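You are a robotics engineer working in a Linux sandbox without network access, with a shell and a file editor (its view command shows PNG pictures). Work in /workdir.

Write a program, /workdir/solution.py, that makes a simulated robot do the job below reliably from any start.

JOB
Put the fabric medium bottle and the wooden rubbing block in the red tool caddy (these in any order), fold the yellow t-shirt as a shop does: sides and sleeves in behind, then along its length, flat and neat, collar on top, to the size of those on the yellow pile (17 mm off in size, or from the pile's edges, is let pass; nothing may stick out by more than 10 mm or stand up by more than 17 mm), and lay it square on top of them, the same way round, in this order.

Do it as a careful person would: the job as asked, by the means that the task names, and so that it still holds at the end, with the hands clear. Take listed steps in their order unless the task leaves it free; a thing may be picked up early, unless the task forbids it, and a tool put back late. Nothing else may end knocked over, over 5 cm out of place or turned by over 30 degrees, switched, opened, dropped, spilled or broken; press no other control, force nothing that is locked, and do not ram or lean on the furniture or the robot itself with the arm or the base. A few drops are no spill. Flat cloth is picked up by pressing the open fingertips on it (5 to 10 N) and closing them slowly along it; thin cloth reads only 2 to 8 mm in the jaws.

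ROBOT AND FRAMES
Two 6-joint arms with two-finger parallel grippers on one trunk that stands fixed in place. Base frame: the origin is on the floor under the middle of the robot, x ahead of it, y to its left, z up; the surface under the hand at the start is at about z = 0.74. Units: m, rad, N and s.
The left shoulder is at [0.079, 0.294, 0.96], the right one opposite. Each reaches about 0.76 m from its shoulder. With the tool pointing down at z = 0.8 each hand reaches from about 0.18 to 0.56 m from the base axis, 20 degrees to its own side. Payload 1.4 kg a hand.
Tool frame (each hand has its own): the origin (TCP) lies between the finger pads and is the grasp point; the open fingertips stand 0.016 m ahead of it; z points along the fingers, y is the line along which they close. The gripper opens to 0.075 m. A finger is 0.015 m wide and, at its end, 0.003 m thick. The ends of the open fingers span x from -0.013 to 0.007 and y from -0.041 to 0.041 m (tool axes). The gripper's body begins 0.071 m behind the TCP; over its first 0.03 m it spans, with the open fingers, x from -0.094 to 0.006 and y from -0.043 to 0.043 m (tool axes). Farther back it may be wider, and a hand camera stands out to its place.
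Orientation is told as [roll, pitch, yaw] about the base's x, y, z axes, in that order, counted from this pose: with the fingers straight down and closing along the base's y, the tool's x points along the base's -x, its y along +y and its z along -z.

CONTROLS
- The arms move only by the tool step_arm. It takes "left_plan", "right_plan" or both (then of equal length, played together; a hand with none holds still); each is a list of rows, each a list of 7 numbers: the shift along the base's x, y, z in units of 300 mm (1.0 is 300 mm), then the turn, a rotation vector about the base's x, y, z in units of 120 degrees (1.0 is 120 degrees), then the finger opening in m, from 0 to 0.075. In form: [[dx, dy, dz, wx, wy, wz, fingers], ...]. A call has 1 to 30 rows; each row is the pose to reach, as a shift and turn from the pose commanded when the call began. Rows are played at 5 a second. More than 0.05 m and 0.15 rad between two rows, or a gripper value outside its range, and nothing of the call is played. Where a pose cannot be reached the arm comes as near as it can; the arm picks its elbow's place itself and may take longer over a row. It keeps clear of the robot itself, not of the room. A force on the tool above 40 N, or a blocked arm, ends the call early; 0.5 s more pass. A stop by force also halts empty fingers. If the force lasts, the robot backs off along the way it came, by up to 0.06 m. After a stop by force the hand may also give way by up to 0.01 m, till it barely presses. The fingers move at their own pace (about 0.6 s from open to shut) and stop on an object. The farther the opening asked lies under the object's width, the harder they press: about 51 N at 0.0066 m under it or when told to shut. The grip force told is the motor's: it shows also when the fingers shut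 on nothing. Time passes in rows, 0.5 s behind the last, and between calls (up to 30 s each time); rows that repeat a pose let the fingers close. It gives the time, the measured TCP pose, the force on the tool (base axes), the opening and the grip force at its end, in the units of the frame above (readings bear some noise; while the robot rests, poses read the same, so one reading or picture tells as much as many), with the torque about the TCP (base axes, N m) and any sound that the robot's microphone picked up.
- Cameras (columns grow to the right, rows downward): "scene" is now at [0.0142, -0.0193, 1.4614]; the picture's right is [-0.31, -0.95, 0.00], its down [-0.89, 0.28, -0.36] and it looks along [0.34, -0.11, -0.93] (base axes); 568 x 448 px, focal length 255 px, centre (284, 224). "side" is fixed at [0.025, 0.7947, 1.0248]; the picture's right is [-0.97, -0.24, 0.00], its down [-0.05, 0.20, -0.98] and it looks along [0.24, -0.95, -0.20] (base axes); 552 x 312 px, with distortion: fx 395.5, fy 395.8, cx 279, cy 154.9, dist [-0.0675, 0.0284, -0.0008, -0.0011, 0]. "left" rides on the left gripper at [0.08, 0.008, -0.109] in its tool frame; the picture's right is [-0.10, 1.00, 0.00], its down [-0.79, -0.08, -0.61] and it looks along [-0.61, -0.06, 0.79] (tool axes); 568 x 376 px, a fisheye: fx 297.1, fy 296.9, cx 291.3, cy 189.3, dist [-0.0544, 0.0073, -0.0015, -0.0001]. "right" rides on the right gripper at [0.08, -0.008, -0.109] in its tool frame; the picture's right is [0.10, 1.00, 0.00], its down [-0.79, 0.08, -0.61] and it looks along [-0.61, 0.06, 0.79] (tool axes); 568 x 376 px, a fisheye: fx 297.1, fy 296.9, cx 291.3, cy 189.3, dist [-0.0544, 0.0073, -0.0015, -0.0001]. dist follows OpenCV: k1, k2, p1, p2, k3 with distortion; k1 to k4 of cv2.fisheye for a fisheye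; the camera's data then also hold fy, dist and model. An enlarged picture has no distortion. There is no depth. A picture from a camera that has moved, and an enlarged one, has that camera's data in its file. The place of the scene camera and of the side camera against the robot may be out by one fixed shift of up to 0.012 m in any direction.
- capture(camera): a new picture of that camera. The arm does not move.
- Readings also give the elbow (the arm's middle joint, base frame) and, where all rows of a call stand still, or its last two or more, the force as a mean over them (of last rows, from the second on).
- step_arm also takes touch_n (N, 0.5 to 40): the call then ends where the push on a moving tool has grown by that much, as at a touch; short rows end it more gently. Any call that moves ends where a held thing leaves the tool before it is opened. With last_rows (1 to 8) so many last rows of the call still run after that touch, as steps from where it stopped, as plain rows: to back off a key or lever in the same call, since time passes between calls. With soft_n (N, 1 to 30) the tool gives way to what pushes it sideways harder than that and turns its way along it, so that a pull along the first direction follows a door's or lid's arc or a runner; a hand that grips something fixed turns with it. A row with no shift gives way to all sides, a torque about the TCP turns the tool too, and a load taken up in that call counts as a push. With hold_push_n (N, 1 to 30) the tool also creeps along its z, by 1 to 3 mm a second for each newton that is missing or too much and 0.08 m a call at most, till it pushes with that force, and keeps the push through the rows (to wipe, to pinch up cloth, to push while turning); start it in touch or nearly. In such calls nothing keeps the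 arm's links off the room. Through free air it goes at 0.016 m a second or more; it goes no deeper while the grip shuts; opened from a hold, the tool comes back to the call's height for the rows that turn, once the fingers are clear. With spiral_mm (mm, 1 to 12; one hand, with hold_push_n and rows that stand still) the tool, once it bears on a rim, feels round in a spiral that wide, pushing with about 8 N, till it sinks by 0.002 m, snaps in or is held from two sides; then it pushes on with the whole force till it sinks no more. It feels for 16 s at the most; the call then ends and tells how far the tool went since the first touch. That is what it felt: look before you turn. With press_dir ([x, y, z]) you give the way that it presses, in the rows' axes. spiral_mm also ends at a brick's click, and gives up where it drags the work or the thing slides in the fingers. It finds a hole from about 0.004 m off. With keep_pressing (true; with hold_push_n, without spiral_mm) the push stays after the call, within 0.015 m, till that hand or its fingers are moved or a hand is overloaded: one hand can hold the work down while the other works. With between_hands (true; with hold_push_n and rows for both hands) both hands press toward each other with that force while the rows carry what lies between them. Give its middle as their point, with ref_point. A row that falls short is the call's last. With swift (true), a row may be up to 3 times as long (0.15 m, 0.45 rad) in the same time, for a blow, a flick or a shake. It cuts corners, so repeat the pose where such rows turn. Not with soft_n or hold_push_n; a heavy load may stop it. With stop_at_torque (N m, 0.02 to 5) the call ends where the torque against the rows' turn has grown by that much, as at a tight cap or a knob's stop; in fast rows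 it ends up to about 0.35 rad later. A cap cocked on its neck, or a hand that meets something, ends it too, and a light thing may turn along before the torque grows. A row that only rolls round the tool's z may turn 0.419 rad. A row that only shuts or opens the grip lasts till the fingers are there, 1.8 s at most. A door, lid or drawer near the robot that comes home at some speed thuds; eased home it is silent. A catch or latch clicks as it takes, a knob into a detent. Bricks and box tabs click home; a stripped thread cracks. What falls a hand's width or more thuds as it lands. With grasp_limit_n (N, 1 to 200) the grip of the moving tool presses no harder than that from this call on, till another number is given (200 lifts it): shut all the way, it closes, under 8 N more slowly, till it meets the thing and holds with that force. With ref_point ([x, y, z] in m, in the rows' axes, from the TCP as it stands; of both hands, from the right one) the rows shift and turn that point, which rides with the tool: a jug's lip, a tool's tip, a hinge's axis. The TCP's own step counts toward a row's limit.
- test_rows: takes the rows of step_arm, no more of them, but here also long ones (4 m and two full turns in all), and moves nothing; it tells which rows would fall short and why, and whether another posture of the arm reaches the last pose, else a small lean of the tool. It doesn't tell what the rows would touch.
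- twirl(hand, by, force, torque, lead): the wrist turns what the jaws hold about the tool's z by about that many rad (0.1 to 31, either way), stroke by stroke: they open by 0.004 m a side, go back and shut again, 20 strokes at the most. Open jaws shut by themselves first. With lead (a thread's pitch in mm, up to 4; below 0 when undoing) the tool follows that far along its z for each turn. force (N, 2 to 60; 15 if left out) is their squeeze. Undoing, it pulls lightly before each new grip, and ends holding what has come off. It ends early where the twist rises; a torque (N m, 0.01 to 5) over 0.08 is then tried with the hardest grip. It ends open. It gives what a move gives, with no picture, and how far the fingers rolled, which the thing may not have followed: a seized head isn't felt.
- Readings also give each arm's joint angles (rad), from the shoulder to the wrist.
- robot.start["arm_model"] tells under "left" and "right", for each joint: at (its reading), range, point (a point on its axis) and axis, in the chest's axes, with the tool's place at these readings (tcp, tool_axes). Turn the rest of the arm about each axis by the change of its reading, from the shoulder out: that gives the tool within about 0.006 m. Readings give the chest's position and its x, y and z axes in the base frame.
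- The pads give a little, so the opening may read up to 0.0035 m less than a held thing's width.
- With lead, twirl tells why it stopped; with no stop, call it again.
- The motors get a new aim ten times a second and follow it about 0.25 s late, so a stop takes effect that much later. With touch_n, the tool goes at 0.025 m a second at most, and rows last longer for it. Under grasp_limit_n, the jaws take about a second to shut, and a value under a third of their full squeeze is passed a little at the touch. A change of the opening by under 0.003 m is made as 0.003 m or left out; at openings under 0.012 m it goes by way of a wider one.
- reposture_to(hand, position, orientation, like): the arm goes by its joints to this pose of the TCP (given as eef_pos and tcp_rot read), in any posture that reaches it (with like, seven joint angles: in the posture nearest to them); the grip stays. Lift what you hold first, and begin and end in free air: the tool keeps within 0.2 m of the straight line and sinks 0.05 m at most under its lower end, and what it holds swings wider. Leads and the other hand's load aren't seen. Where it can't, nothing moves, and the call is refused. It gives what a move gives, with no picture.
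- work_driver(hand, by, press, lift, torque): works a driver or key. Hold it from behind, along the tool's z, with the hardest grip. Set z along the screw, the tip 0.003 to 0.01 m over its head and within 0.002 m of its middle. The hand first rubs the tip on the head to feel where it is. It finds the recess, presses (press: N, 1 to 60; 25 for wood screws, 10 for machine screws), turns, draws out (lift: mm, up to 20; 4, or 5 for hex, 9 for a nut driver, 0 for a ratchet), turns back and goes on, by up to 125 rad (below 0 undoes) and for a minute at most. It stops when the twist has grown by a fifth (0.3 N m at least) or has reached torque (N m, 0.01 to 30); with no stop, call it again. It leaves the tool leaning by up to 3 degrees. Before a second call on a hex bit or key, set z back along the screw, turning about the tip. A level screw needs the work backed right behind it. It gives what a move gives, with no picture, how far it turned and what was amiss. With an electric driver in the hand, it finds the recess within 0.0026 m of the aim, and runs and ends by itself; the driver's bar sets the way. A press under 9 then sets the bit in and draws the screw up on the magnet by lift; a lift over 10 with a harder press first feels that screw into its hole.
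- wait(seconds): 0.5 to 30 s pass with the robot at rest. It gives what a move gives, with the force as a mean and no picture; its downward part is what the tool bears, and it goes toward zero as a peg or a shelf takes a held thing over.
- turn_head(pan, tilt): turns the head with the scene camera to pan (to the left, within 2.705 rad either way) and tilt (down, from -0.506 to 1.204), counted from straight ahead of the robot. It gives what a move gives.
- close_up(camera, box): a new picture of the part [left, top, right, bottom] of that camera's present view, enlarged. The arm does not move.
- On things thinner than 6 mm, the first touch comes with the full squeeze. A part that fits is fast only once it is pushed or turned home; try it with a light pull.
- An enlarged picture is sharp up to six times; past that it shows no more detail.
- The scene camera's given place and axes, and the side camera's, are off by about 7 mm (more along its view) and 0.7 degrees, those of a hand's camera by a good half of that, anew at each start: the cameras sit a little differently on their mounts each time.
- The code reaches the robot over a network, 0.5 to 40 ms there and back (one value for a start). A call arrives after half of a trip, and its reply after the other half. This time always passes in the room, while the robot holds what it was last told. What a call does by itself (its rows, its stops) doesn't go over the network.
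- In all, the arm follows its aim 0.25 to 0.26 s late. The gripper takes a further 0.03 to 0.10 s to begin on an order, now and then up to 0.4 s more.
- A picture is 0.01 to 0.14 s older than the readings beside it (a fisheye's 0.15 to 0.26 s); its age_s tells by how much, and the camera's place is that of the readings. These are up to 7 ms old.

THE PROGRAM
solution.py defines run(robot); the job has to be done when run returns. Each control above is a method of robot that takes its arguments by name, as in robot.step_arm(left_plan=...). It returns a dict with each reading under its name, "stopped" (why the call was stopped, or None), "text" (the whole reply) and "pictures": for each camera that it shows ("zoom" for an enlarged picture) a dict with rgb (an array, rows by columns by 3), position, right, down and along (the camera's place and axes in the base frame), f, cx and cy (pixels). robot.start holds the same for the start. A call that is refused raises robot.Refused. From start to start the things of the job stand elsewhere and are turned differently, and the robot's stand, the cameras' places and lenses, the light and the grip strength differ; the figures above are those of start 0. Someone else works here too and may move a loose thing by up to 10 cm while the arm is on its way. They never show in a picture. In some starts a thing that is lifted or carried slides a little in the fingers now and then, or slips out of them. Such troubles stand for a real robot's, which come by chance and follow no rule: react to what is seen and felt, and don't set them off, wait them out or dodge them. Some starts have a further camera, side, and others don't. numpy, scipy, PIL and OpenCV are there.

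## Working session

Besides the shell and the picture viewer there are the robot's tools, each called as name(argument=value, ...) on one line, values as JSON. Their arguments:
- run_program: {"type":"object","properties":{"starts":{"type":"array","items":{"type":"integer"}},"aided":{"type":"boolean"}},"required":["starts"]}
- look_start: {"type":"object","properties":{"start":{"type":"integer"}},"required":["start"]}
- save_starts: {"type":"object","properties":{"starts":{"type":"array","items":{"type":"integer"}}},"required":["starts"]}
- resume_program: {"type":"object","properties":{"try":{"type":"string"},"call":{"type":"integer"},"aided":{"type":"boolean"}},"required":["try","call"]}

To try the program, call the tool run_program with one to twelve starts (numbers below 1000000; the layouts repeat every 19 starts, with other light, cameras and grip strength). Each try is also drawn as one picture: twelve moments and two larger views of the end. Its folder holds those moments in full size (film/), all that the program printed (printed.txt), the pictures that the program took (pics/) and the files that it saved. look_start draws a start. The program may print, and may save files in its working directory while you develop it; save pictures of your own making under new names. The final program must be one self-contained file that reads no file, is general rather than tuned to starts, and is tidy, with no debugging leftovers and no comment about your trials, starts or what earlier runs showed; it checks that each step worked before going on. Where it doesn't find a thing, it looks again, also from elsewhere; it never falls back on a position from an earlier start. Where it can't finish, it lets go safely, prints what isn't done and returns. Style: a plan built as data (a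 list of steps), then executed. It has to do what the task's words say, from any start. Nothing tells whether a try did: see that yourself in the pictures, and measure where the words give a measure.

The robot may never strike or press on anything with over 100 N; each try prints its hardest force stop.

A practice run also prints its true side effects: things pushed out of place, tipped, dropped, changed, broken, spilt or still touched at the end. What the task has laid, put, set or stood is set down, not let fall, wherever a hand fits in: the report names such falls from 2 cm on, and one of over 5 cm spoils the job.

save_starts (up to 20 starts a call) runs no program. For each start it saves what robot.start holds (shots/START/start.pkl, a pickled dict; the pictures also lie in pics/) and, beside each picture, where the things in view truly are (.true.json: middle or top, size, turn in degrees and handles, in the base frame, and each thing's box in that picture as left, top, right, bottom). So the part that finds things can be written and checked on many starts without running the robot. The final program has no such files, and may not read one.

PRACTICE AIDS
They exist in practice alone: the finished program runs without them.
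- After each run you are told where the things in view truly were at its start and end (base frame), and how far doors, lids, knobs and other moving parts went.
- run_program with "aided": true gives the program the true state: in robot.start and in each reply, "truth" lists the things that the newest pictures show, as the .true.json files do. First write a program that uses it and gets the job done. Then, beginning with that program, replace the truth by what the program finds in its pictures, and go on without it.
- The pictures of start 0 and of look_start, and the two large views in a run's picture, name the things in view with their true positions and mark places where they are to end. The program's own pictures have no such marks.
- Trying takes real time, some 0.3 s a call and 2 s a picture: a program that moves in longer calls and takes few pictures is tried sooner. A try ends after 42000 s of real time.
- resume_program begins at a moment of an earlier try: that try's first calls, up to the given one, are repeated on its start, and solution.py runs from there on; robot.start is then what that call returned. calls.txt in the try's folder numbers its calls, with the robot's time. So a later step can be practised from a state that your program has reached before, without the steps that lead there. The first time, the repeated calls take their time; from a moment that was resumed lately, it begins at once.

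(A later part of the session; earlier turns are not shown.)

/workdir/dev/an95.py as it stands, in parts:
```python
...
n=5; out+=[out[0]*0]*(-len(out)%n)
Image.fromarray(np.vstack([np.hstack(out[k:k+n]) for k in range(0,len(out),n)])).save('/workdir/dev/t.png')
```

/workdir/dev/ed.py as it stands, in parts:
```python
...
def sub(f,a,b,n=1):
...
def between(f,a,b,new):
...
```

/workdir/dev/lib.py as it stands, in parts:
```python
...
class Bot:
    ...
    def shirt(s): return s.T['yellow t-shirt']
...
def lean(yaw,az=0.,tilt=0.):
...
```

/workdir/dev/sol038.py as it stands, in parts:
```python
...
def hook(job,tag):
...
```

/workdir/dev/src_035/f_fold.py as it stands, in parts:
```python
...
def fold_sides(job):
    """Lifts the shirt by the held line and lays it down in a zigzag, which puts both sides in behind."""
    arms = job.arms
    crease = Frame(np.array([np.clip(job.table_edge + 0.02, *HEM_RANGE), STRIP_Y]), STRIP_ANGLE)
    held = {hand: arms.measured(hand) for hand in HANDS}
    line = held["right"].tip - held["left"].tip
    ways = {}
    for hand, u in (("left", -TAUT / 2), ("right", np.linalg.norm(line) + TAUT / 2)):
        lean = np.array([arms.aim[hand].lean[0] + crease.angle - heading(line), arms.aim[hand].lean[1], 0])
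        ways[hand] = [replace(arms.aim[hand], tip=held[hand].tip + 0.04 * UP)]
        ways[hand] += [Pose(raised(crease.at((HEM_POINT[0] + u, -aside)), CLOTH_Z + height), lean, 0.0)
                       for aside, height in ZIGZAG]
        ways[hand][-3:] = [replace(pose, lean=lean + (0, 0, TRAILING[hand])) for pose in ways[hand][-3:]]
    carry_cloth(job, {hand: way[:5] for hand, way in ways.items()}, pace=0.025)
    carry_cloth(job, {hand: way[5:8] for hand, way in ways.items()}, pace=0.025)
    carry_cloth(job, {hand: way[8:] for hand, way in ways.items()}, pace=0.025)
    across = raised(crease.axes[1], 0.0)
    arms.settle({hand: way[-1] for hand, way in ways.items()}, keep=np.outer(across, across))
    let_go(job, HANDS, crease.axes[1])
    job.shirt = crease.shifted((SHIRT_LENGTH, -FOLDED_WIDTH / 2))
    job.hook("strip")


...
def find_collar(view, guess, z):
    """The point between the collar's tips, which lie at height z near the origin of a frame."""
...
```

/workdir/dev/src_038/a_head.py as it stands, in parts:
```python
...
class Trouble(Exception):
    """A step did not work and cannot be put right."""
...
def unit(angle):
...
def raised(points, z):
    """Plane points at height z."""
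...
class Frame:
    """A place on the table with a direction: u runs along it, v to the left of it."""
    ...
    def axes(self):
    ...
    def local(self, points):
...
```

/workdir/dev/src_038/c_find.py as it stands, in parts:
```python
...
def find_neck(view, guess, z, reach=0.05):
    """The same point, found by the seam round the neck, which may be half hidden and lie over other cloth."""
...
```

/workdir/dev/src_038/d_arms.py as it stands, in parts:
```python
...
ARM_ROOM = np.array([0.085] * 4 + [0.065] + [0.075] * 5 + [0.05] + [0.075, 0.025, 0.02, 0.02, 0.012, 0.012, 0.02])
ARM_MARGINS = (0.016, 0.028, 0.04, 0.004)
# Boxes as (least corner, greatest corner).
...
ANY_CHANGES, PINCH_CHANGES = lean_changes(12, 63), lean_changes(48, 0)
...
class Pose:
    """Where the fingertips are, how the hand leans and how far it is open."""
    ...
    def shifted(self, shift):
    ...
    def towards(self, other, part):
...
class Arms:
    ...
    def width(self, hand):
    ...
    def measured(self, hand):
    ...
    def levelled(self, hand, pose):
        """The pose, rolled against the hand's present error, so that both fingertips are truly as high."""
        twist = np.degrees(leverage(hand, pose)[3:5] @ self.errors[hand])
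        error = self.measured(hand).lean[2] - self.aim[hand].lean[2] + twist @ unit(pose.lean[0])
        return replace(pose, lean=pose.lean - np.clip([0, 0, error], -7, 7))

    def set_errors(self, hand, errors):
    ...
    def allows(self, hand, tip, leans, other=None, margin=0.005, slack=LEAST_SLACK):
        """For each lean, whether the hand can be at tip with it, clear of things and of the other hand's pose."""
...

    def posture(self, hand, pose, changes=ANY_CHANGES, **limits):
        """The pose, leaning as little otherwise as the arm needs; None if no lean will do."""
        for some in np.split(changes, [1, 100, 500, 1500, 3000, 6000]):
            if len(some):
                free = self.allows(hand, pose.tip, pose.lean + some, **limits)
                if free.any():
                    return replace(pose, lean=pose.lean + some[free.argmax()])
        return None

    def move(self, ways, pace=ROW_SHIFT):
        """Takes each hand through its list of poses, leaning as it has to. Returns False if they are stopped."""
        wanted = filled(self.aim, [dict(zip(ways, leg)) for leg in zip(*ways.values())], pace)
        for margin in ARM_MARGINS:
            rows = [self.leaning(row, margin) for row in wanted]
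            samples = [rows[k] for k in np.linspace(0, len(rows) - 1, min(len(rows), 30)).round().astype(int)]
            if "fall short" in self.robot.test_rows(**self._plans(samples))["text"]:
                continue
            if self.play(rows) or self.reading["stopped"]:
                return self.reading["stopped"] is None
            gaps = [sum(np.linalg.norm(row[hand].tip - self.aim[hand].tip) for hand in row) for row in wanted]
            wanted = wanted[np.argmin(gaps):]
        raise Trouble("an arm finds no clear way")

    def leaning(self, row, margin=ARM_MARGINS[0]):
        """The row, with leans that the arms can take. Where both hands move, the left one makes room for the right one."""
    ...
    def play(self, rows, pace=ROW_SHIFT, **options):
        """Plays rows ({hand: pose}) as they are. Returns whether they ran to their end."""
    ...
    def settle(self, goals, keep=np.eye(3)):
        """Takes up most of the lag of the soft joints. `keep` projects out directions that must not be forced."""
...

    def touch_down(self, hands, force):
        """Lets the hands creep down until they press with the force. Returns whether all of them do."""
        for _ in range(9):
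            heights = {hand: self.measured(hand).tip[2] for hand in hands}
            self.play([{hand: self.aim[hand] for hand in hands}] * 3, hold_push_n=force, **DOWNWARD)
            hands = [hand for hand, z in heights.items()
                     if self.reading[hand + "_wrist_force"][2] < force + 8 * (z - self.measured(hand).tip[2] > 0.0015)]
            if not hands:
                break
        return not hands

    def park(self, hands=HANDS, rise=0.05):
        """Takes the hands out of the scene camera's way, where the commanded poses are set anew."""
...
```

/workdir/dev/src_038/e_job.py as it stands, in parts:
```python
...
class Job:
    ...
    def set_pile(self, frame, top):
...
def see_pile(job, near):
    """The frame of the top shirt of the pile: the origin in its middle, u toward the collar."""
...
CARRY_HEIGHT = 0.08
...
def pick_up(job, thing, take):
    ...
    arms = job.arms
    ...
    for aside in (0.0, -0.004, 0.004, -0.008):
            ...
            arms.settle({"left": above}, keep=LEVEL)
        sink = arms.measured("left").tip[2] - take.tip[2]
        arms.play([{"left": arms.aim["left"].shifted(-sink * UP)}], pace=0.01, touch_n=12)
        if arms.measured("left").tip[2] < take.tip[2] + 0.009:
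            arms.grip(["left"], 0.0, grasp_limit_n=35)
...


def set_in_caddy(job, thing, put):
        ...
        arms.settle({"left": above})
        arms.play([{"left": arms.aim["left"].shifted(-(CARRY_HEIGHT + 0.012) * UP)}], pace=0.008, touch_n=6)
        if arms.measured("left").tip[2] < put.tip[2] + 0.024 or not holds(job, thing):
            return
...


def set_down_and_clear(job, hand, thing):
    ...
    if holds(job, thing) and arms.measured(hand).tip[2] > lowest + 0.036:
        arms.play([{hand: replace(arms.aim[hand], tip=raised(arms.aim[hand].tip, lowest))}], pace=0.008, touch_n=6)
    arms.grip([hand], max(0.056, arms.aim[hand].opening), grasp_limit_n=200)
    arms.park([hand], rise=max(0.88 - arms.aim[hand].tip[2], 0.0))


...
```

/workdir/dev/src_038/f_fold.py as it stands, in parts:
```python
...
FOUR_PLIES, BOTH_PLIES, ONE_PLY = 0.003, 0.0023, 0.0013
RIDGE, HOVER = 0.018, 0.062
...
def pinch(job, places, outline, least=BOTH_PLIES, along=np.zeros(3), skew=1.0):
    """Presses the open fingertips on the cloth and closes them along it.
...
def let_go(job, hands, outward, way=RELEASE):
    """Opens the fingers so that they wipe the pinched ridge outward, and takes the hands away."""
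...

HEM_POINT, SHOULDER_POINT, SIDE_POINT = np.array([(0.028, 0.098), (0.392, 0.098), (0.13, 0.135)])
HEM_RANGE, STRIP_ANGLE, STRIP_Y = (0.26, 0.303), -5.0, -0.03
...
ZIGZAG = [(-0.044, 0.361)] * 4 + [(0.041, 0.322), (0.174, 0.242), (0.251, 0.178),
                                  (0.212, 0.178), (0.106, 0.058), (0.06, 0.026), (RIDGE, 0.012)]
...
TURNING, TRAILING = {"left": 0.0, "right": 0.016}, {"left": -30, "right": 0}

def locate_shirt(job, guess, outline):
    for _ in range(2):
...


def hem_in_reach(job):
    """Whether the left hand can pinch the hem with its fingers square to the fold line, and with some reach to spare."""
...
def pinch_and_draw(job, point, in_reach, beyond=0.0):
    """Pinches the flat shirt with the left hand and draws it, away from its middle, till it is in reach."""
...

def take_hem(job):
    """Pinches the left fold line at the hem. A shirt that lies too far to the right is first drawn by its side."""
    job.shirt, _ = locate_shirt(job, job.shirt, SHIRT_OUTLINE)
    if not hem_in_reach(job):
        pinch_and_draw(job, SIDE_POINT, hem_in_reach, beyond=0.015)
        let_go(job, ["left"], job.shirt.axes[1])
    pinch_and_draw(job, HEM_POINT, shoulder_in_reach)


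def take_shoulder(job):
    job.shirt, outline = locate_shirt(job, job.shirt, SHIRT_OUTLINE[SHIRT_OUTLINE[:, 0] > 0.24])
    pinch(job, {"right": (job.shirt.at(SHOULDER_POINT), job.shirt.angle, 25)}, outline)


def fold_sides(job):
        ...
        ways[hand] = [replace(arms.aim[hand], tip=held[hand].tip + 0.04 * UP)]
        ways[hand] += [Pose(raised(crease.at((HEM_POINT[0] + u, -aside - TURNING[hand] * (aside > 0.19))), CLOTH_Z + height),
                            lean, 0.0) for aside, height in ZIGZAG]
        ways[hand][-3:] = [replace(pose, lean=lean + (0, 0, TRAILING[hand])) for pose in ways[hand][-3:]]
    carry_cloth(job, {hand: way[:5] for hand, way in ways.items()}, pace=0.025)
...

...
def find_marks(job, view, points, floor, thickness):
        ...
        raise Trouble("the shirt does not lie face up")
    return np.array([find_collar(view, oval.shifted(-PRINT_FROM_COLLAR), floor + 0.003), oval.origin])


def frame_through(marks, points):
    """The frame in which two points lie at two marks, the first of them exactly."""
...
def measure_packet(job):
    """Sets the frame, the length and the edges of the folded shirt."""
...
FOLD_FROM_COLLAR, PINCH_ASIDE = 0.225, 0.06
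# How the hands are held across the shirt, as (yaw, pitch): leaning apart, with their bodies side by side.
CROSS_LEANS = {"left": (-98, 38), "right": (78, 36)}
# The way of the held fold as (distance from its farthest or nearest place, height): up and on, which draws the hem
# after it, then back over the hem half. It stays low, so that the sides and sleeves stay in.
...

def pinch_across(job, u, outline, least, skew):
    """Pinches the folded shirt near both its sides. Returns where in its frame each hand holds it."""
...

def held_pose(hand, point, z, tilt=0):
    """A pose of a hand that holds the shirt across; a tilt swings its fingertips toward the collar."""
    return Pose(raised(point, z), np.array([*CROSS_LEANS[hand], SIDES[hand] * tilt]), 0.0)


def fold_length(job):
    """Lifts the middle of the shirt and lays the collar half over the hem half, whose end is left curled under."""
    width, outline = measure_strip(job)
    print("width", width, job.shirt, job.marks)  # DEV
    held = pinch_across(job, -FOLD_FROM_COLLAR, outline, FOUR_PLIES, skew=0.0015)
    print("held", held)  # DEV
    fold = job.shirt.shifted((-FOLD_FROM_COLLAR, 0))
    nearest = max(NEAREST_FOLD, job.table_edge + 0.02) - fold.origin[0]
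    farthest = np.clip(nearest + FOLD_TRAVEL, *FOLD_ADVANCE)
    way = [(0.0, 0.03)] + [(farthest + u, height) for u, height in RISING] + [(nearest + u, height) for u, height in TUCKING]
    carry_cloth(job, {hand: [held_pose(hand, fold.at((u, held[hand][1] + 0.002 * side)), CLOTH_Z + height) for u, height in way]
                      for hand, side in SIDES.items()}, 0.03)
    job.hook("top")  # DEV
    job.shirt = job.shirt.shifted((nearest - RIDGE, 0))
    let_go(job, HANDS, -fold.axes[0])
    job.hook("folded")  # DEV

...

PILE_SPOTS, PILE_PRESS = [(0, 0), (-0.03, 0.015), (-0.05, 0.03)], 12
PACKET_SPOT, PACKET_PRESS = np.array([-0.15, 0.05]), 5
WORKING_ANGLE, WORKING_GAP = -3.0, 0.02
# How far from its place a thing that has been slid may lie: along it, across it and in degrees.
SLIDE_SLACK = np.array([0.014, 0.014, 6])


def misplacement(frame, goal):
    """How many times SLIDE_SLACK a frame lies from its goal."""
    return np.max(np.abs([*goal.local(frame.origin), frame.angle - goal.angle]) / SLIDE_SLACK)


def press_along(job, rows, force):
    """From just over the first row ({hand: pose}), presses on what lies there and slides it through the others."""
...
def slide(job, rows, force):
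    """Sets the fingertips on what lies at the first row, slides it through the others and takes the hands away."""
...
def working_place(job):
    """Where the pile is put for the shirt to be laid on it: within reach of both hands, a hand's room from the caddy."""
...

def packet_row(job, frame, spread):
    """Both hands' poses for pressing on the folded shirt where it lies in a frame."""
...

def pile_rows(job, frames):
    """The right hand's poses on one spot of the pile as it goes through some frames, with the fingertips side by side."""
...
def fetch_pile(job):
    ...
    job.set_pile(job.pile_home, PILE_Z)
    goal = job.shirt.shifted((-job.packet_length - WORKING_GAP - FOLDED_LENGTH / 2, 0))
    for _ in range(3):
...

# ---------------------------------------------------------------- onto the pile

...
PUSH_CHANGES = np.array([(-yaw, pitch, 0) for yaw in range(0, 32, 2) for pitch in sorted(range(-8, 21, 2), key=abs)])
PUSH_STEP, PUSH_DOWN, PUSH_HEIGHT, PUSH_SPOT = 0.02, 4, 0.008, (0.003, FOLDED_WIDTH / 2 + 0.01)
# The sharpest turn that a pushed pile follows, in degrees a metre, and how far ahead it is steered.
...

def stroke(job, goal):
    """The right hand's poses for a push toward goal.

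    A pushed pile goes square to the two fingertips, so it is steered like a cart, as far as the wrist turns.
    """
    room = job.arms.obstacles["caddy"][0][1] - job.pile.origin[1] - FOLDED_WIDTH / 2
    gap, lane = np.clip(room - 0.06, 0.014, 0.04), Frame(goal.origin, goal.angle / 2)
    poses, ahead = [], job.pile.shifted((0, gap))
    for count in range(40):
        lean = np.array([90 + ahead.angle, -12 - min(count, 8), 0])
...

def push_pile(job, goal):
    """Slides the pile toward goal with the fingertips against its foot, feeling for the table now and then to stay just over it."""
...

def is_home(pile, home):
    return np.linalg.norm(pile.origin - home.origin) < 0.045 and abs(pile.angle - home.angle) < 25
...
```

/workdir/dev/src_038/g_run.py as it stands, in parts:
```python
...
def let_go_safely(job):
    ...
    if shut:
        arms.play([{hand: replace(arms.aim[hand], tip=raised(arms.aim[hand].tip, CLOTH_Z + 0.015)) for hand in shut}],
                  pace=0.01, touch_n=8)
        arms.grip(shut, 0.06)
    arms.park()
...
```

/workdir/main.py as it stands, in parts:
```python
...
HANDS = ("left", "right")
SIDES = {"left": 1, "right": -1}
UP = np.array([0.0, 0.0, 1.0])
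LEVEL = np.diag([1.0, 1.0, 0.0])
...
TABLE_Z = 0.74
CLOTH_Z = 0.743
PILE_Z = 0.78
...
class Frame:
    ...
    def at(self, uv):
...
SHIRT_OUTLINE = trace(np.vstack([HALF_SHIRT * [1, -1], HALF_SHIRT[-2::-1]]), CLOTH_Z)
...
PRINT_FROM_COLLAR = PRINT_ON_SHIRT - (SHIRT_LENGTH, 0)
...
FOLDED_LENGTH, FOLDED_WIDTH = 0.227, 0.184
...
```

```bash
cd /workdir; cat src/c_find.py; cat dev/an91.py
```

```text
# ---------------------------------------------------------------- finding things

# The left half of the flat shirt: u from the hem to the collar, v from the middle line.
HALF_SHIRT = np.array([(0, 0), (0, 0.1665), (0.2605, 0.1665), (0.2463, 0.2037), (0.336, 0.26), (0.345, 0.255),
                       (0.398, 0.1645), (0.4263, 0.0943), (0.4364, 0.0683), (0.4496, 0.0544),
                       (0.438, 0.035), (0.434, 0)])
SHIRT_OUTLINE = trace(np.vstack([HALF_SHIRT * [1, -1], HALF_SHIRT[-2::-1]]), CLOTH_Z)
SHIRT_LENGTH, SHIRT_MIDDLE, PRINT_ON_SHIRT = 0.45, np.array([0.227, 0.0]), np.array([0.276, 0.017])
PRINT_FROM_COLLAR = PRINT_ON_SHIRT - (SHIRT_LENGTH, 0)

# A shirt of the pile, from its middle: its four sides and the oval of its print.
FOLDED_LENGTH, FOLDED_WIDTH = 0.227, 0.184
PRINT_ON_PILE, PRINT_RADII = np.array([-0.057, 0.017]), np.array([0.0355, 0.057])
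CIRCLE = unit(np.arange(0, 360, 2)).T
# What the cameras see of the pile against the table: its right side and its collar; and its print.
PILE_RIM = [(-0.09, -0.087), (-0.07, -0.09), (-0.01, -0.094), (0.087, -0.091), (0.0914, -0.085), (0.099, -0.058),
            (0.109, -0.044), (0.102, -0.025), (0.0974, 0.002), (0.102, 0.035), (0.1095, 0.053), (0.103, 0.06)]
PILE_OUTLINE = np.vstack([trace(PILE_RIM, PILE_Z - 0.009), trace(PRINT_ON_PILE + CIRCLE[::-1] * PRINT_RADII, PILE_Z - 0.002, 1)])
# The seam round the front of the neck, from the point between the collar's tips.
NECK_SEAM = 0.061 * unit(np.arange(104, 257, 2)).T - (0.0075, 0)

CADDY_SIZE, CADDY_HEIGHT = np.array([0.19, 0.13]), 0.04


def cloth_patches(view, box, heights, least_area, cell=0.001):
    cloth = view.colour("cloth") | view.colour("orange")
    if not cloth.any():
        return []
    lit = view.light > np.percentile(view.light[cloth], 75) - 1.0
    return view.patches(ndimage.binary_closing(cloth & lit, iterations=2), box, heights, least_area, cell)


def guess_shirt(view):
    """A rough frame for the flat shirt: the origin in the middle of the hem, u toward the collar."""
    patches = cloth_patches(view, TABLE_AREA, [CLOTH_Z], 0.12, cell=0.003)
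    if not patches:
        return None
    edges = cKDTree(chart(view, box_round(patches[0], 0.02), CLOTH_Z)[:, :2])
    frames = [Frame(patches[0].mean(0), angle).shifted(-SHIRT_MIDDLE) for angle in range(-180, 180, 4)]
    return min(frames, key=lambda frame: np.minimum(edges.query(frame.at(SHIRT_OUTLINE[::4, :2]))[0], 0.03).mean())


def fit_outline(view, guess, outline, tilt=1e-4, least=200):
    """The frame in which an outline lies on the cloth, and the error in the camera's height and tilt that it shows."""
    fit = register(view, guess.place(outline), view.position, np.diag([0.03, 0.03, tilt, tilt, tilt, 0.1]) ** 2)
    if fit.matched < least:
        return None
    turn, foot = -np.degrees(fit.motion[5]), view.position[:2]
    frame = Frame(Frame(foot, turn).at(guess.origin - foot - fit.motion[:2]), guess.angle + turn)
    return frame, fit.motion * [0, 0, 1, 1, 1, 0]


def find_prints(view, box, z):
    """The frames of the blue ovals on the shirts' chests: u toward the collar, the long axis along v."""
    on_cloth = ndimage.binary_fill_holes(view.colour("cloth") | view.colour("orange"))
    for oval in view.patches(ndimage.binary_closing(view.colour("print") & on_cloth, iterations=2), box, [z], 0.004):
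        spreads, axes = np.linalg.eigh(np.cov(oval.T))
        if 2 * np.sqrt(spreads[1]) < 1.3 * PRINT_RADII[1]:
            yield Frame(oval.mean(0), (heading(axes[:, 0]) + 90) % 180 - 90)


def find_collar(view, guess, z):
    """The point between the collar's tips, which lie on the table near the origin of a frame."""
    patches = cloth_patches(view, box_round(guess.origin, 0.13), [z], 0.002)
    if not patches:
        raise Trouble("the collar is not in view")
    points = np.vstack(patches)
    for _ in range(2):
        u, v = guess.local(points).T
        tips = [points[np.where((abs(side * v - 0.055) < 0.028) & (u < 0.07), u, -1).argmax()] for side in (1, -1)]
        guess = Frame(np.mean(tips, 0), guess.angle)
    return guess.origin


def find_neck(view, guess, z, reach=0.05):
    """The same point, found by the seam round the neck, which may be half hidden and lie over other cloth."""
    grid = guess.at(grid_over(box_round([0, 0], reach + 0.08), 0.001))
    light = cv2.GaussianBlur(view.laid(view.light, grid, z), (0, 0), 0.7)
    cloth = ndimage.binary_erosion(view.laid(view.colour("cloth"), grid, z) > 0.5, iterations=4)
    seams = np.minimum(cv2.morphologyEx(light, cv2.MORPH_BLACKHAT, np.ones((5, 5))), 0.1) * cloth
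    seams = cv2.GaussianBlur(seams, (0, 0), 1.8) - cv2.GaussianBlur(seams, (0, 0), 5)
    votes = np.mean([np.roll(seams, -shift, (0, 1)) for shift in np.round(NECK_SEAM * 1000).astype(int)], 0)[80:-80, 80:-80]
    print("votes", votes.max())  # DEV
    return grid[80:-80, 80:-80].reshape(-1, 2)[votes.argmax()] if votes.max() > 0.005 else None


def find_caddy(view, box):
    for patch in view.patches(ndimage.binary_closing(view.colour("caddy"), iterations=3), box,
                              [TABLE_Z + 0.008, TABLE_Z + CADDY_HEIGHT - 0.002], 0.008, cell=0.002):
        frame, *size = rectangle(patch)
        if np.abs(size - CADDY_SIZE).max() < 0.028:
            return frame
    return None


def find_bottle(view, box):
    """The frame of the standing bottle, found by its cap, the brightest pink patch."""
    caps = [patch for patch in view.patches(view.colour("cap"), box, [TABLE_Z + 0.094, TABLE_Z + 0.1], 0.00015)
            if rectangle(patch)[1] < 0.04]
    caps.sort(key=lambda patch: view.sample(view.light, raised(patch, TABLE_Z + 0.1)).mean())
    return Frame(caps[-1].mean(0), 0.0) if caps else None


def find_block(view, box):
    """The frame of the block, u along its length."""
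    wood = ndimage.binary_closing(view.colour("wood") & ~view.colour("cloth"), iterations=2)
    for patch in view.patches(wood, box, [TABLE_Z + 0.024, TABLE_Z + 0.034], 0.0015):
        frame, length, width = rectangle(patch)
        if 0.05 < length < 0.09 and 0.028 < width < 0.058:
            return frame
    return None
from shots import *
from main import *
from builtins import print
np.set_printoptions(precision=0,suppress=True,linewidth=200)
for d in sorted(glob.glob('/workdir/runs/03[678]_*')):
    if not os.path.exists(d+'/state6.pkl'): continue
    j=job(d,6); n=0; marks=None
    for p,step,L,i in shots(d,'see_folded'):
        view=j.scene_view(load(p)); strip=step==6; first=step==7 and n==1; n+=1
        t=truth(L,i,back=strip or first)
        c=np.array(t['corners']); c=c[np.argsort(c[:,0])]; ang=heading(c[2:,:2].mean(0)-c[:2,:2].mean(0))
        th=STRIP_THICKNESS if strip else PACKET_THICKNESS
        box=box_round(c,.06); pts=cloth_patches(view,box,[CLOTH_Z+.4*th],.02)
        if not pts: continue
        oval=next(find_prints(view,box_round(pts[0],0),CLOTH_Z+th),None)
        if oval is None: print('no oval',p); continue
        g=Frame(oval.origin,-4).shifted(-PRINT_FROM_COLLAR)
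        old=find_collar(view,oval.shifted(-PRINT_FROM_COLLAR),CLOTH_Z+.003)
        nk=find_neck(view,g,CLOTH_Z+.008)
        new=find_collar(view,Frame(nk,heading(nk-oval.origin)+5.6),CLOTH_Z+.003) if nk is not None else old*np.nan
        nk=nk if nk is not None else old*np.nan
        T=np.array(t['neck'][:2]); H=lambda q:heading(q-oval.origin)+5.6
        print(d[-11:],step,'true ang %4.0f'%ang,'oval %4.0f'%oval.angle,'old',(old-T)*1000,'%4.0f'%H(old),'neck',(nk-T)*1000,'%4.0f'%H(nk),'new',(new-T)*1000,'%4.0f'%H(new))
```

```bash
cd /workdir; cat > dev/e039.py <<'EOF'
import sys; sys.path.insert(0,'/workdir/dev')
from ed import *
A,E,F,G='src/d_arms.py','src/e_job.py','src/f_fold.py','src/g_run.py'
# ---- arms
sub(A,"ARM_MARGINS = (0.016, 0.028, 0.04, 0.004)","ARM_MARGINS = (0.024, 0.034, 0.045, 0.008)")
sub(A,"""        return replace(pose, lean=pose.lean - np.clip([0, 0, error], -7, 7))
""","""        pose = replace(pose, lean=pose.lean - np.clip([0, 0, error], -7, 7))
        return self.posture(hand, pose, PINCH_CHANGES[:100], slack=0.004) or pose
""")
between(A,"    def posture(self","    def move(self",'''    def posture(self, hand, pose, changes=ANY_CHANGES, rolls=(0,), **limits):
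        """The pose, leaning as little otherwise as the arm needs to take it with any of some rolls; None if no lean will do."""
        for some in np.split(changes, [1, 100, 500, 1500, 3000, 6000]):
            if len(some):
                free = np.all([self.allows(hand, pose.tip, pose.lean + some + (0, 0, roll), **limits) for roll in rolls], 0)
                if free.any():
                    return replace(pose, lean=pose.lean + some[free.argmax()])
        return None

''')
sub(A,"    def touch_down(self",'''    def lower(self, hands, z, force, near=0.018):
        """Lowers the hands toward a height until they are borne.

        The joints' friction reads as force too, so a stop counts only near that height or once they get no farther.
        """
        for _ in range(6):
            before = np.array([self.measured(hand).tip[2] for hand in hands])
            ended = self.play([{hand: replace(self.aim[hand], tip=raised(self.aim[hand].tip, z)) for hand in hands}],
                              pace=0.008, touch_n=force)
            heights = np.array([self.measured(hand).tip[2] for hand in hands])
            if ended or heights.min() < z + near or (before - heights).min() < 0.003:
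                return

    def touch_down(self''')
# ---- caddy
sub(E,"""        sink = arms.measured("left").tip[2] - take.tip[2]
        arms.play([{"left": arms.aim["left"].shifted(-sink * UP)}], pace=0.01, touch_n=12)
""","""        arms.lower(["left"], take.tip[2] + arms.aim["left"].tip[2] - arms.measured("left").tip[2], 12, near=0.006)
""")
sub(E,"""        arms.play([{"left": arms.aim["left"].shifted(-(CARRY_HEIGHT + 0.012) * UP)}], pace=0.008, touch_n=6)
""","""        arms.lower(["left"], arms.aim["left"].tip[2] - CARRY_HEIGHT - 0.012, 6)
""")
sub(E,"""        arms.play([{hand: replace(arms.aim[hand], tip=raised(arms.aim[hand].tip, lowest))}], pace=0.008, touch_n=6)
""","""        arms.lower([hand], lowest, 6, near=0.036)
""")
sub(G,"""        arms.play([{hand: replace(arms.aim[hand], tip=raised(arms.aim[hand].tip, CLOTH_Z + 0.015)) for hand in shut}],
                  pace=0.01, touch_n=8)
""","""        arms.lower(shut, CLOTH_Z + 0.015, 8)
""")
# ---- sides
between(F,"HEM_POINT, SHOULDER_POINT","def locate_shirt",'''HEM_POINT, SHOULDER_POINT, SIDE_POINT = np.array([(0.028, 0.091), (0.392, 0.098), (0.13, 0.135)])
HEM_RANGE, STRIP_ANGLE, STRIP_Y = (0.26, 0.303), -5.0, -0.03
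TAUT = 0.012
# Each hand's way as (distance to the right of where it ends, height): up till the shirt hangs free, down to
# the right so that the right side lies face down, and back over it so that the left side goes under.
ZIGZAGS = {"left": [(-0.06, 0.355)] * 4 + [(0.025, 0.316), (0.158, 0.236), (0.243, 0.172),
                                           (0.204, 0.172), (0.1, 0.055), (0.06, 0.026), (RIDGE, 0.012)],
           "right": [(-0.044, 0.361)] * 4 + [(0.041, 0.322), (0.174, 0.242), (0.267, 0.178),
                                             (0.228, 0.178), (0.106, 0.058), (0.06, 0.026), (RIDGE, 0.012)]}
# How each hand is rolled on its way back.
TRAILING = {"left": -30, "right": 0}


''')
between(F,"def take_hem(job)","def take_shoulder",'''def take_hem(job):
    """Pinches the left fold line at the hem, anew if a ply slips out. A shirt far to the right is first drawn by its side."""
    job.shirt, _ = locate_shirt(job, job.shirt, SHIRT_OUTLINE)
    if not hem_in_reach(job):
        pinch_and_draw(job, SIDE_POINT, hem_in_reach, beyond=0.015)
        let_go(job, ["left"], job.shirt.axes[1])
    pinch_and_draw(job, HEM_POINT, shoulder_in_reach)
    if job.arms.width("left") < BOTH_PLIES:
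        let_go(job, ["left"], job.shirt.axes[1])
        pinch_and_draw(job, HEM_POINT, shoulder_in_reach)


''')
sub(F,"""        ways[hand] += [Pose(raised(crease.at((HEM_POINT[0] + u, -aside - TURNING[hand] * (aside > 0.19))), CLOTH_Z + height),
                            lean, 0.0) for aside, height in ZIGZAG]
""","""        ways[hand] += [Pose(raised(crease.at((HEM_POINT[0] + u, -aside)), CLOTH_Z + height), lean, 0.0)
                       for aside, height in ZIGZAGS[hand]]
""")
sub(F,"""    return np.array([find_collar(view, oval.shifted(-PRINT_FROM_COLLAR), floor + 0.003), oval.origin])
""","""    neck = find_neck(view, Frame(oval.origin, job.shirt.angle).shifted(-PRINT_FROM_COLLAR), floor + 0.008)
    guess = oval.shifted(-PRINT_FROM_COLLAR) if neck is None else frame_through([np.zeros(2), PRINT_FROM_COLLAR], [neck, oval.origin])
    return np.array([find_collar(view, guess, floor + 0.003), oval.origin])
""")
# ---- across
sub(F,"""# How the hands are held across the shirt, as (yaw, pitch): leaning apart, with their bodies side by side.
CROSS_LEANS = {"left": (-98, 38), "right": (78, 36)}
""","""# How the hands are held across the shirt, as (yaw, pitch) at two distances from the robot: leaning apart, side by side.
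CROSS_RANGE, CROSS_LEANS = (0.3, 0.5), {"left": [(-98, 38), (-88, 44)], "right": [(78, 36), (82, 36)]}
""")
between(F,"def pinch_across(","def fold_length(",'''def held_pose(hand, point, z, tilt=0):
    """A pose of a hand that holds the shirt across; a tilt swings its fingertips toward the collar."""
    yaw, pitch = (np.interp(point[0], CROSS_RANGE, angles) for angles in zip(*CROSS_LEANS[hand]))
    return Pose(raised(point, z), np.array([yaw, pitch, SIDES[hand] * tilt]), 0.0)


def pressing_lean(job, hand, point):
    """The (yaw, pitch) for pressing on the shirt at a point, with room left in the wrist to level the fingertips."""
    pose = held_pose(hand, point, CLOTH_Z + 0.005)
    return (job.arms.posture(hand, pose, PINCH_CHANGES[:500], rolls=(-4, 4), slack=0.012) or pose).lean[:2]


def pinch_across(job, u, outline, least, skew):
    """Pinches the folded shirt near both its sides. Returns where in its frame each hand holds it."""
    points = {hand: job.shirt.at((u, side * PINCH_ASIDE)) for hand, side in SIDES.items()}
    pinch(job, {hand: (point, *pressing_lean(job, hand, point)) for hand, point in points.items()},
          outline, least, raised(job.shirt.axes[0], 0.0), skew)
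    return {hand: job.shirt.local(job.arms.measured(hand).tip) for hand in HANDS}


''')
# ---- sliding
between(F,"PILE_SPOTS, PILE_PRESS","def press_along",'''PILE_SPOTS, PILE_PRESS = [(0, 0), (-0.03, 0.015), (-0.05, 0.03)], 12
PACKET_SPOT, PACKET_PRESS = np.array([0.074, 0.05]), 5
WORKING_ANGLE, WORKING_GAP = 2.0, 0.02
# How far from its place a thing that has been slid may lie: along it, across it and in degrees.
PILE_SLACK, PACKET_SLACK = np.array([(0.014, 0.014, 6), (0.015, 0.024, 9)])


def misplacement(frame, goal, slack=PILE_SLACK):
    """How many times the slack a frame lies from its goal."""
    return np.max(np.abs([*goal.local(frame.origin), frame.angle - goal.angle]) / slack)


''')
between(F,"def packet_row(","def pile_rows",'''def behind_fold(job):
    """The place for the pile in line with the folded shirt."""
    return job.shirt.shifted((-job.packet_length - WORKING_GAP - FOLDED_LENGTH / 2, 0))


def packet_rows(job, goal):
    """Both hands' poses on the folded shirt as its fold goes to a frame. They lean all along as they have to there."""
    fold = job.shirt.shifted((-job.packet_length, 0))
    leans = {hand: np.append(pressing_lean(job, hand, goal.at(PACKET_SPOT * (1, side))), 0) for hand, side in SIDES.items()}
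    rows = []
    for part in np.linspace(0, 1, 2 + int(np.linalg.norm(goal.origin - fold.origin) / 0.045)):
        frame, spot = fold.towards(goal, part), PACKET_SPOT + (0, 0.002 * (part > 0))
        rows.append(job.arms.leaning({hand: Pose(raised(frame.at(spot * (1, side)), CLOTH_Z + 0.008), leans[hand], 0.02)
                                      for hand, side in SIDES.items()}))
    return rows


def push_shirt_out(job):
    """Slides the folded shirt outward with both hands, to make room for the pile between it and the robot."""
    place = working_place(job)
    goal = place.shifted((FOLDED_LENGTH / 2 + WORKING_GAP, 0))
    measure_packet(job)
    for tolerance in (1.0, 1.5, 2.5):
        slide(job, packet_rows(job, goal), PACKET_PRESS)
        job.shirt = goal.shifted((job.packet_length, 0))
        measure_packet(job)
        job.hook("pushed")  # DEV
        if misplacement(behind_fold(job), place, PACKET_SLACK) < tolerance:
            return
    raise Trouble("the shirt does not slide")


''')
between(F,"    goal = job.shirt.shifted((-job.packet_length - WORKING_GAP","# ---------------------------------------------------------------- onto the pile",'''    goal = behind_fold(job)
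    for tolerance in (1.0, 1.0, 2.2):
        beside = [goal.shifted((0, -0.22))] if goal.local(job.pile.origin)[1] < -0.25 else []
        slide(job, pile_rows(job, [job.pile, *beside, goal]), PILE_PRESS)
        job.set_pile(see_pile(job, goal.origin), PILE_Z)
        if misplacement(job.pile, goal) < tolerance:
            return
    raise Trouble("the pile does not come within reach of both hands")


''')
# ---- return
sub(F,"PUSH_STEP, PUSH_DOWN, PUSH_HEIGHT, PUSH_SPOT = 0.02, 4, 0.008,","PUSH_STEP, PUSH_DOWN, PUSH_HEIGHT, PUSH_SPOT = 0.02, 4, 0.005,")
sub(F,'''def stroke(job, goal):
    """The right hand's poses for a push toward goal.
''','''def stroke(job, goal, gap):
    """The right hand's poses for a push toward goal, from a gap beside the pile.
''')
sub(F,"""    room = job.arms.obstacles["caddy"][0][1] - job.pile.origin[1] - FOLDED_WIDTH / 2
    gap, lane = np.clip(room - 0.06, 0.014, 0.04), Frame(goal.origin, goal.angle / 2)
    poses, ahead = [], job.pile.shifted((0, gap))
""","""    poses, ahead, lane = [], job.pile.shifted((0, gap)), Frame(goal.origin, goal.angle / 2)
""")
between(F,"def push_pile(","def is_home",'''def feel_for_table(job, pose):
    """Sets the right fingertips down at a pose. Returns the height at which they meet something."""
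    arms = job.arms
    arms.move({"right": [pose.shifted(0.11 * UP)]})
    arms.settle({"right": pose}, keep=LEVEL)
    arms.play([{"right": replace(arms.aim["right"], tip=raised(arms.aim["right"].tip, TABLE_Z + 0.016))}], pace=0.02)
    arms.touch_down(["right"], PUSH_DOWN)
    return arms.measured("right").tip[2]


def push_pile(job, goal):
    """Slides the pile toward goal with the fingertips against its foot, just over the table."""
    arms = job.arms
    room = arms.obstacles["caddy"][0][1] - job.pile.origin[1] - FOLDED_WIDTH / 2
    gap = np.clip(room - 0.06, 0.014, 0.04)
    for more, highest in ((0.0, 0.012), (0.016, 0.02)):
        poses = stroke(job, goal, gap + more)
        if len(poses) < 3:
            raise Trouble("the hand does not get beside the pile")
        floor = feel_for_table(job, poses[0])
        if floor < TABLE_Z + highest:
            if arms.play([{"right": replace(pose, tip=raised(pose.tip, floor + PUSH_HEIGHT))} for pose in poses]):
                arms.settle({"right": poses[-1]}, keep=LEVEL)
            job.pile = Frame(arms.measured("right").tip[:2], arms.aim["right"].lean[0] - 90).shifted(np.negative(PUSH_SPOT))
            break
    arms.play([{"right": arms.aim["right"].shifted(raised(0.025 * unit(arms.aim["right"].lean[0]), 0.012))}])
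    arms.park(["right"], rise=0.1)


''')
EOF
python3 dev/e039.py && sh dev/build.sh && grep -n "SLIDE_SLACK\|CROSS_LEANS\|TURNING\|ZIGZAG\|packet_row\b" src/*.py dev/dry*.py; cat dev/dry_stubs.py | head -80
```

```text
src/f_fold.py:91:ZIGZAGS = {"left": [(-0.06, 0.355)] * 4 + [(0.025, 0.316), (0.158, 0.236), (0.243, 0.172),
src/f_fold.py:165:                       for aside, height in ZIGZAGS[hand]]
src/f_fold.py:255:CROSS_RANGE, CROSS_LEANS = (0.3, 0.5), {"left": [(-98, 38), (-88, 44)], "right": [(78, 36), (82, 36)]}
src/f_fold.py:265:    yaw, pitch = (np.interp(point[0], CROSS_RANGE, angles) for angles in zip(*CROSS_LEANS[hand]))
E0=np.zeros((0,5))
M.locate_shirt=lambda job,g,o:(g,None); M.see_pile=lambda job,near:Frame(near,job.pile.angle if np.allclose(near,job.pile.origin) else job.shirt.angle)
def ms(job): job.marks=np.array([(0,0),(-.174,.017)]); return .184,E0
def mp(job): job.packet_length=.23; job.packet_edges=E0
M.measure_strip=ms; M.measure_packet=mp; M.near_end=lambda job,v:E0; M.pile_view=lambda job:None; M.fit_outline=lambda *a,**k:None
M.find_neck=lambda view,g,z:g.origin
def fp(job,e):
    job.__dict__['fp']=job.__dict__.get('fp',0)+1
    if '-m' in sys.argv and job.fp in (2,5):
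        job.set_pile(Frame(job.pile.at((-.03,0)),job.pile.angle+8),PILE_Z); return True
    return False
M.follow_pile=fp
def sp(job,near,z):
    if '-p' in sys.argv: print('      pile',job.pile.origin,round(job.pile.angle),job.arms.aim['right'].lean)
    return job.pile,None
M.see_print=sp
Job.look=lambda job,box:None
```

```bash
cd /workdir; cat dev/dry.py | head -120; (python3 dev/dry.py -q 0 1 2 3 4 6 7 8 > /tmp/d1.txt 2>&1 &) ; python3 dev/dry.py -q 9 10 11 12 13 14 16 18 > /tmp/d2.txt 2>&1; sleep 10; cat /tmp/d1.txt /tmp/d2.txt | cut -c1-220 | head -80
```

```text
"""kinematic dry run of the cloth steps with vision stubbed"""
import sys,pickle,time; sys.path[:0]=['/workdir/dev','/workdir']
import numpy as np, main as M
from main import *
np.set_printoptions(precision=3,suppress=True,linewidth=190)
XY=[(.193,-.14),(.243,-.19),(.293,-.29),(.193,-.19),(.343,-.14),(.193,-.19),(.243,-.14),(.293,-.19),(.293,-.24),(.343,-.19),(.243,-.19),(.243,-.24),(.193,-.24),(.343,-.14),(.293,-.29),(.243,-.24),(.293,-.14),(.193,-.24),(.193,-.09)]
P=[(.338,-.506,10),(.424,-.567,-5),(.425,-.682,3),(.321,-.572,14),(.444,-.469,-2),(.379,-.571,-4),(.395,-.537,-5),(.44,-.583,-4),(.416,-.618,8),(.498,-.587,1),(.368,-.542,-5),(.406,-.611,10),(.345,-.611,5),(.501,-.533,5),(.483,-.669,-10),(.394,-.614,-16),(.391,-.537,-1),(.324,-.644,5),(.404,-.485,-1)]
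LAY={k:XY[k]+P[k] for k in range(19)}; LAY[98]=(.343,-.24,.51,-.64,8); LAY[99]=(.293,-.29,.49,-.69,-12)
V='-v' in sys.argv; Q='-q' in sys.argv
class Mock:
    class Refused(Exception): pass
    def __init__(s):
        s.start=pickle.load(open('/workdir/shots/0/start.pkl','rb')); s.st=dict(s.start,stopped=None,text=''); s.t=0; s.reset()
    def reset(s): s.stat=dict(slackL=9,slackR=9,gap=9,room=9,turn=0)
    def pose(s,h):
        turn=Rotation.from_euler('xyz',s.st[h+'_tcp_rot']).as_matrix()@FINGERS_DOWN
        return np.array(s.st[h+'_eef_pos'])+turn@TCP_TO_TIP,turn
    def test_rows(s,**k): return {'text':'every row is in reach'}
    def reposture_to(s,hand,position,orientation,like):
        s.st[hand+'_eef_pos']=np.array(position); s.st[hand+'_tcp_rot']=np.array(orientation); s.cmd.pop(hand,None); return dict(s.st)
    cmd={}
    def step_arm(s,**kw):
        hs=[h for h in HANDS if h+'_plan' in kw]; base={h:(np.array(s.st[h+'_eef_pos'])-s.cmd.pop(h,0)*UP,Rotation.from_euler('xyz',s.st[h+'_tcp_rot'])) for h in hs}
        n=len(kw[hs[0]+'_plan'])
        for i in range(n):
            for h in hs:
                r=kw[h+'_plan'][i]; p=base[h][0]+np.array(r[:3])*.3; R=Rotation.from_rotvec(np.array(r[3:6])*np.radians(120))*base[h][1]
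                prev=np.array(kw[h+'_plan'][i-1]) if i else np.zeros(7)
                assert np.linalg.norm(np.array(r[:3])-prev[:3])*.3<.05,(h,i)
                turn=(R*Rotation.from_euler('xyz',s.st[h+'_tcp_rot']).inv()).magnitude(); assert turn<.15,turn
                s.st[h+'_eef_pos']=p; s.st[h+'_tcp_rot']=R.as_euler('xyz'); s.st[h+'_width']=max(r[6],.003); s.st[h+'_wrist_force']=[0,0,12]
                if 'hold_push_n' in kw: s.st[h+'_eef_pos']=p+((job.pile_top+.003 if action.__name__ in('fetch_pile',) else .7475)-s.pose(h)[0][2])*UP; s.cmd[h]=.006
            sh={h:arm_shape(h,s.pose(h)[0],s.pose(h)[1][None]) for h in HANDS}
            gap=(np.linalg.norm(sh['left'][0][0][:,None]-sh['right'][0][0],axis=2)-ARM_ROOM-ARM_ROOM[:,None]).min()
            room=min((np.linalg.norm((q:=sh[h][0][0][-len(PART_ROOM):])-np.clip(q,lo,hi),axis=1)-PART_ROOM).min() for h in HANDS for nm,(lo,hi) in [*job.arms.obstacles.items(),('p',PLATFORM)] if nm!='pile')
            if '-w' in sys.argv and room<-.004: print('      worst',action.__name__,min((round(float((r:=np.linalg.norm((q:=sh[h][0][0][-len(PART_ROOM):])-np.clip(q,lo,hi),axis=1)-PART_ROOM).min()),3),h,nm,int(r.argmin())) for h in HANDS for nm,(lo,hi) in [*job.arms.obstacles.items(),('p',PLATFORM)] if nm!='pile'),s.pose('left')[0])
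            for k,v in dict(slackL=sh['left'][1][0],slackR=sh['right'][1][0],gap=gap,room=room).items(): s.stat[k]=min(s.stat[k],round(float(v),3))
            if V and (i%3==2 or i==n-1 or min(sh[h][1][0] for h in hs)<.005):
                job.arms.reading=s.st; print('   ',*[f"{h[0]} {job.arms.measured(h).tip} {job.arms.measured(h).lean.round()} {s.st[h+'_width']:.3f}" for h in hs],round(gap,3),round(room,3),[round(float(sh[h][1][0]),3) for h in hs])
        s.t+=n*.2+.5; return dict(s.st)
M.print=lambda *a:None
exec(open('/workdir/dev/dry_stubs.py').read())
for k in [int(a) for a in sys.argv[1:] if a[0]!='-'] or LAY:
    x0,yc,px,py,pa=LAY[k]; m=Mock(); job=Job(m); job.arms.park(rise=0)
    job.shirt=Frame(np.array([x0,yc]),0.); job.table_edge=x0-.045; job.pile_home=Frame(np.array([px,py]),pa); job.set_pile(job.pile_home,PILE_Z)
    job.arms.obstacles['wall']=((-1,-2,0),(2,yc-.542,2)); job.avoid('caddy',np.array([x0+.155,yc+.385])+CORNERS*CADDY_SIZE,.78)
    job.avoid('bottle',np.array([x0+.105,yc+.393])+CORNERS*.024,.844)
    job.sight=lambda *a:None; job.hook=lambda *a:None
    print('==',k,LAY[k])
    for name,action,*a in PLAN[3:]:
        m.reset(); t0=m.t; c0=time.process_time()
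        if V: print(name)
        try: action(job,*a)
        except Trouble as e: print('  TROUBLE',name,e); break
        st=m.stat
        if not Q or min(st['slackL'],st['slackR'])<.012 or st['gap']<-.005 or st['room']<-.003:
            print(f'  {action.__name__:15s} t={m.t-t0:.0f} cpu={time.process_time()-c0:.1f}',m.stat,*([job.pile.origin,round(job.pile.angle)] if 'pile' in action.__name__ else [job.arms.aim[h].tip for h in HANDS]+[job.arms.aim[h].lean.round() for h in HANDS] if 'take' in action.__name__ else []))
== 0 (0.193, -0.14, 0.338, -0.506, 10)
== 1 (0.243, -0.19, 0.424, -0.567, -5)
== 2 (0.293, -0.29, 0.425, -0.682, 3)
  push_shirt_out  t=20 cpu=1.1 {'slackL': 0.021, 'slackR': 0.036, 'gap': 0.024, 'room': -0.011, 'turn': 0}
  return_pile     t=24 cpu=0.9 {'slackL': 0.171, 'slackR': 0.0, 'gap': 0.228, 'room': 0.002, 'turn': 0} [ 0.421 -0.682] -1
== 3 (0.193, -0.19, 0.321, -0.572, 14)
== 4 (0.343, -0.14, 0.444, -0.469, -2)
== 6 (0.243, -0.14, 0.395, -0.537, -5)
== 7 (0.293, -0.19, 0.44, -0.583, -4)
== 8 (0.293, -0.24, 0.416, -0.618, 8)
  push_shirt_out  t=20 cpu=1.0 {'slackL': 0.022, 'slackR': 0.035, 'gap': 0.024, 'room': -0.008, 'turn': 0}
== 9 (0.343, -0.19, 0.498, -0.587, 1)
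  return_pile     t=23 cpu=0.7 {'slackL': 0.171, 'slackR': 0.0, 'gap': 0.17, 'room': 0.028, 'turn': 0} [ 0.495 -0.585] 2
== 10 (0.243, -0.19, 0.368, -0.542, -5)
== 11 (0.243, -0.24, 0.406, -0.611, 10)
  push_shirt_out  t=20 cpu=0.8 {'slackL': 0.022, 'slackR': 0.035, 'gap': 0.024, 'room': -0.01, 'turn': 0}
== 12 (0.193, -0.24, 0.345, -0.611, 5)
  push_shirt_out  t=20 cpu=0.7 {'slackL': 0.022, 'slackR': 0.035, 'gap': 0.024, 'room': -0.006, 'turn': 0}
== 13 (0.343, -0.14, 0.501, -0.533, 5)
== 14 (0.293, -0.29, 0.483, -0.669, -10)
  push_shirt_out  t=20 cpu=0.9 {'slackL': 0.021, 'slackR': 0.036, 'gap': 0.024, 'room': -0.011, 'turn': 0}
== 16 (0.293, -0.14, 0.391, -0.537, -1)
== 18 (0.193, -0.09, 0.404, -0.485, -1)
```

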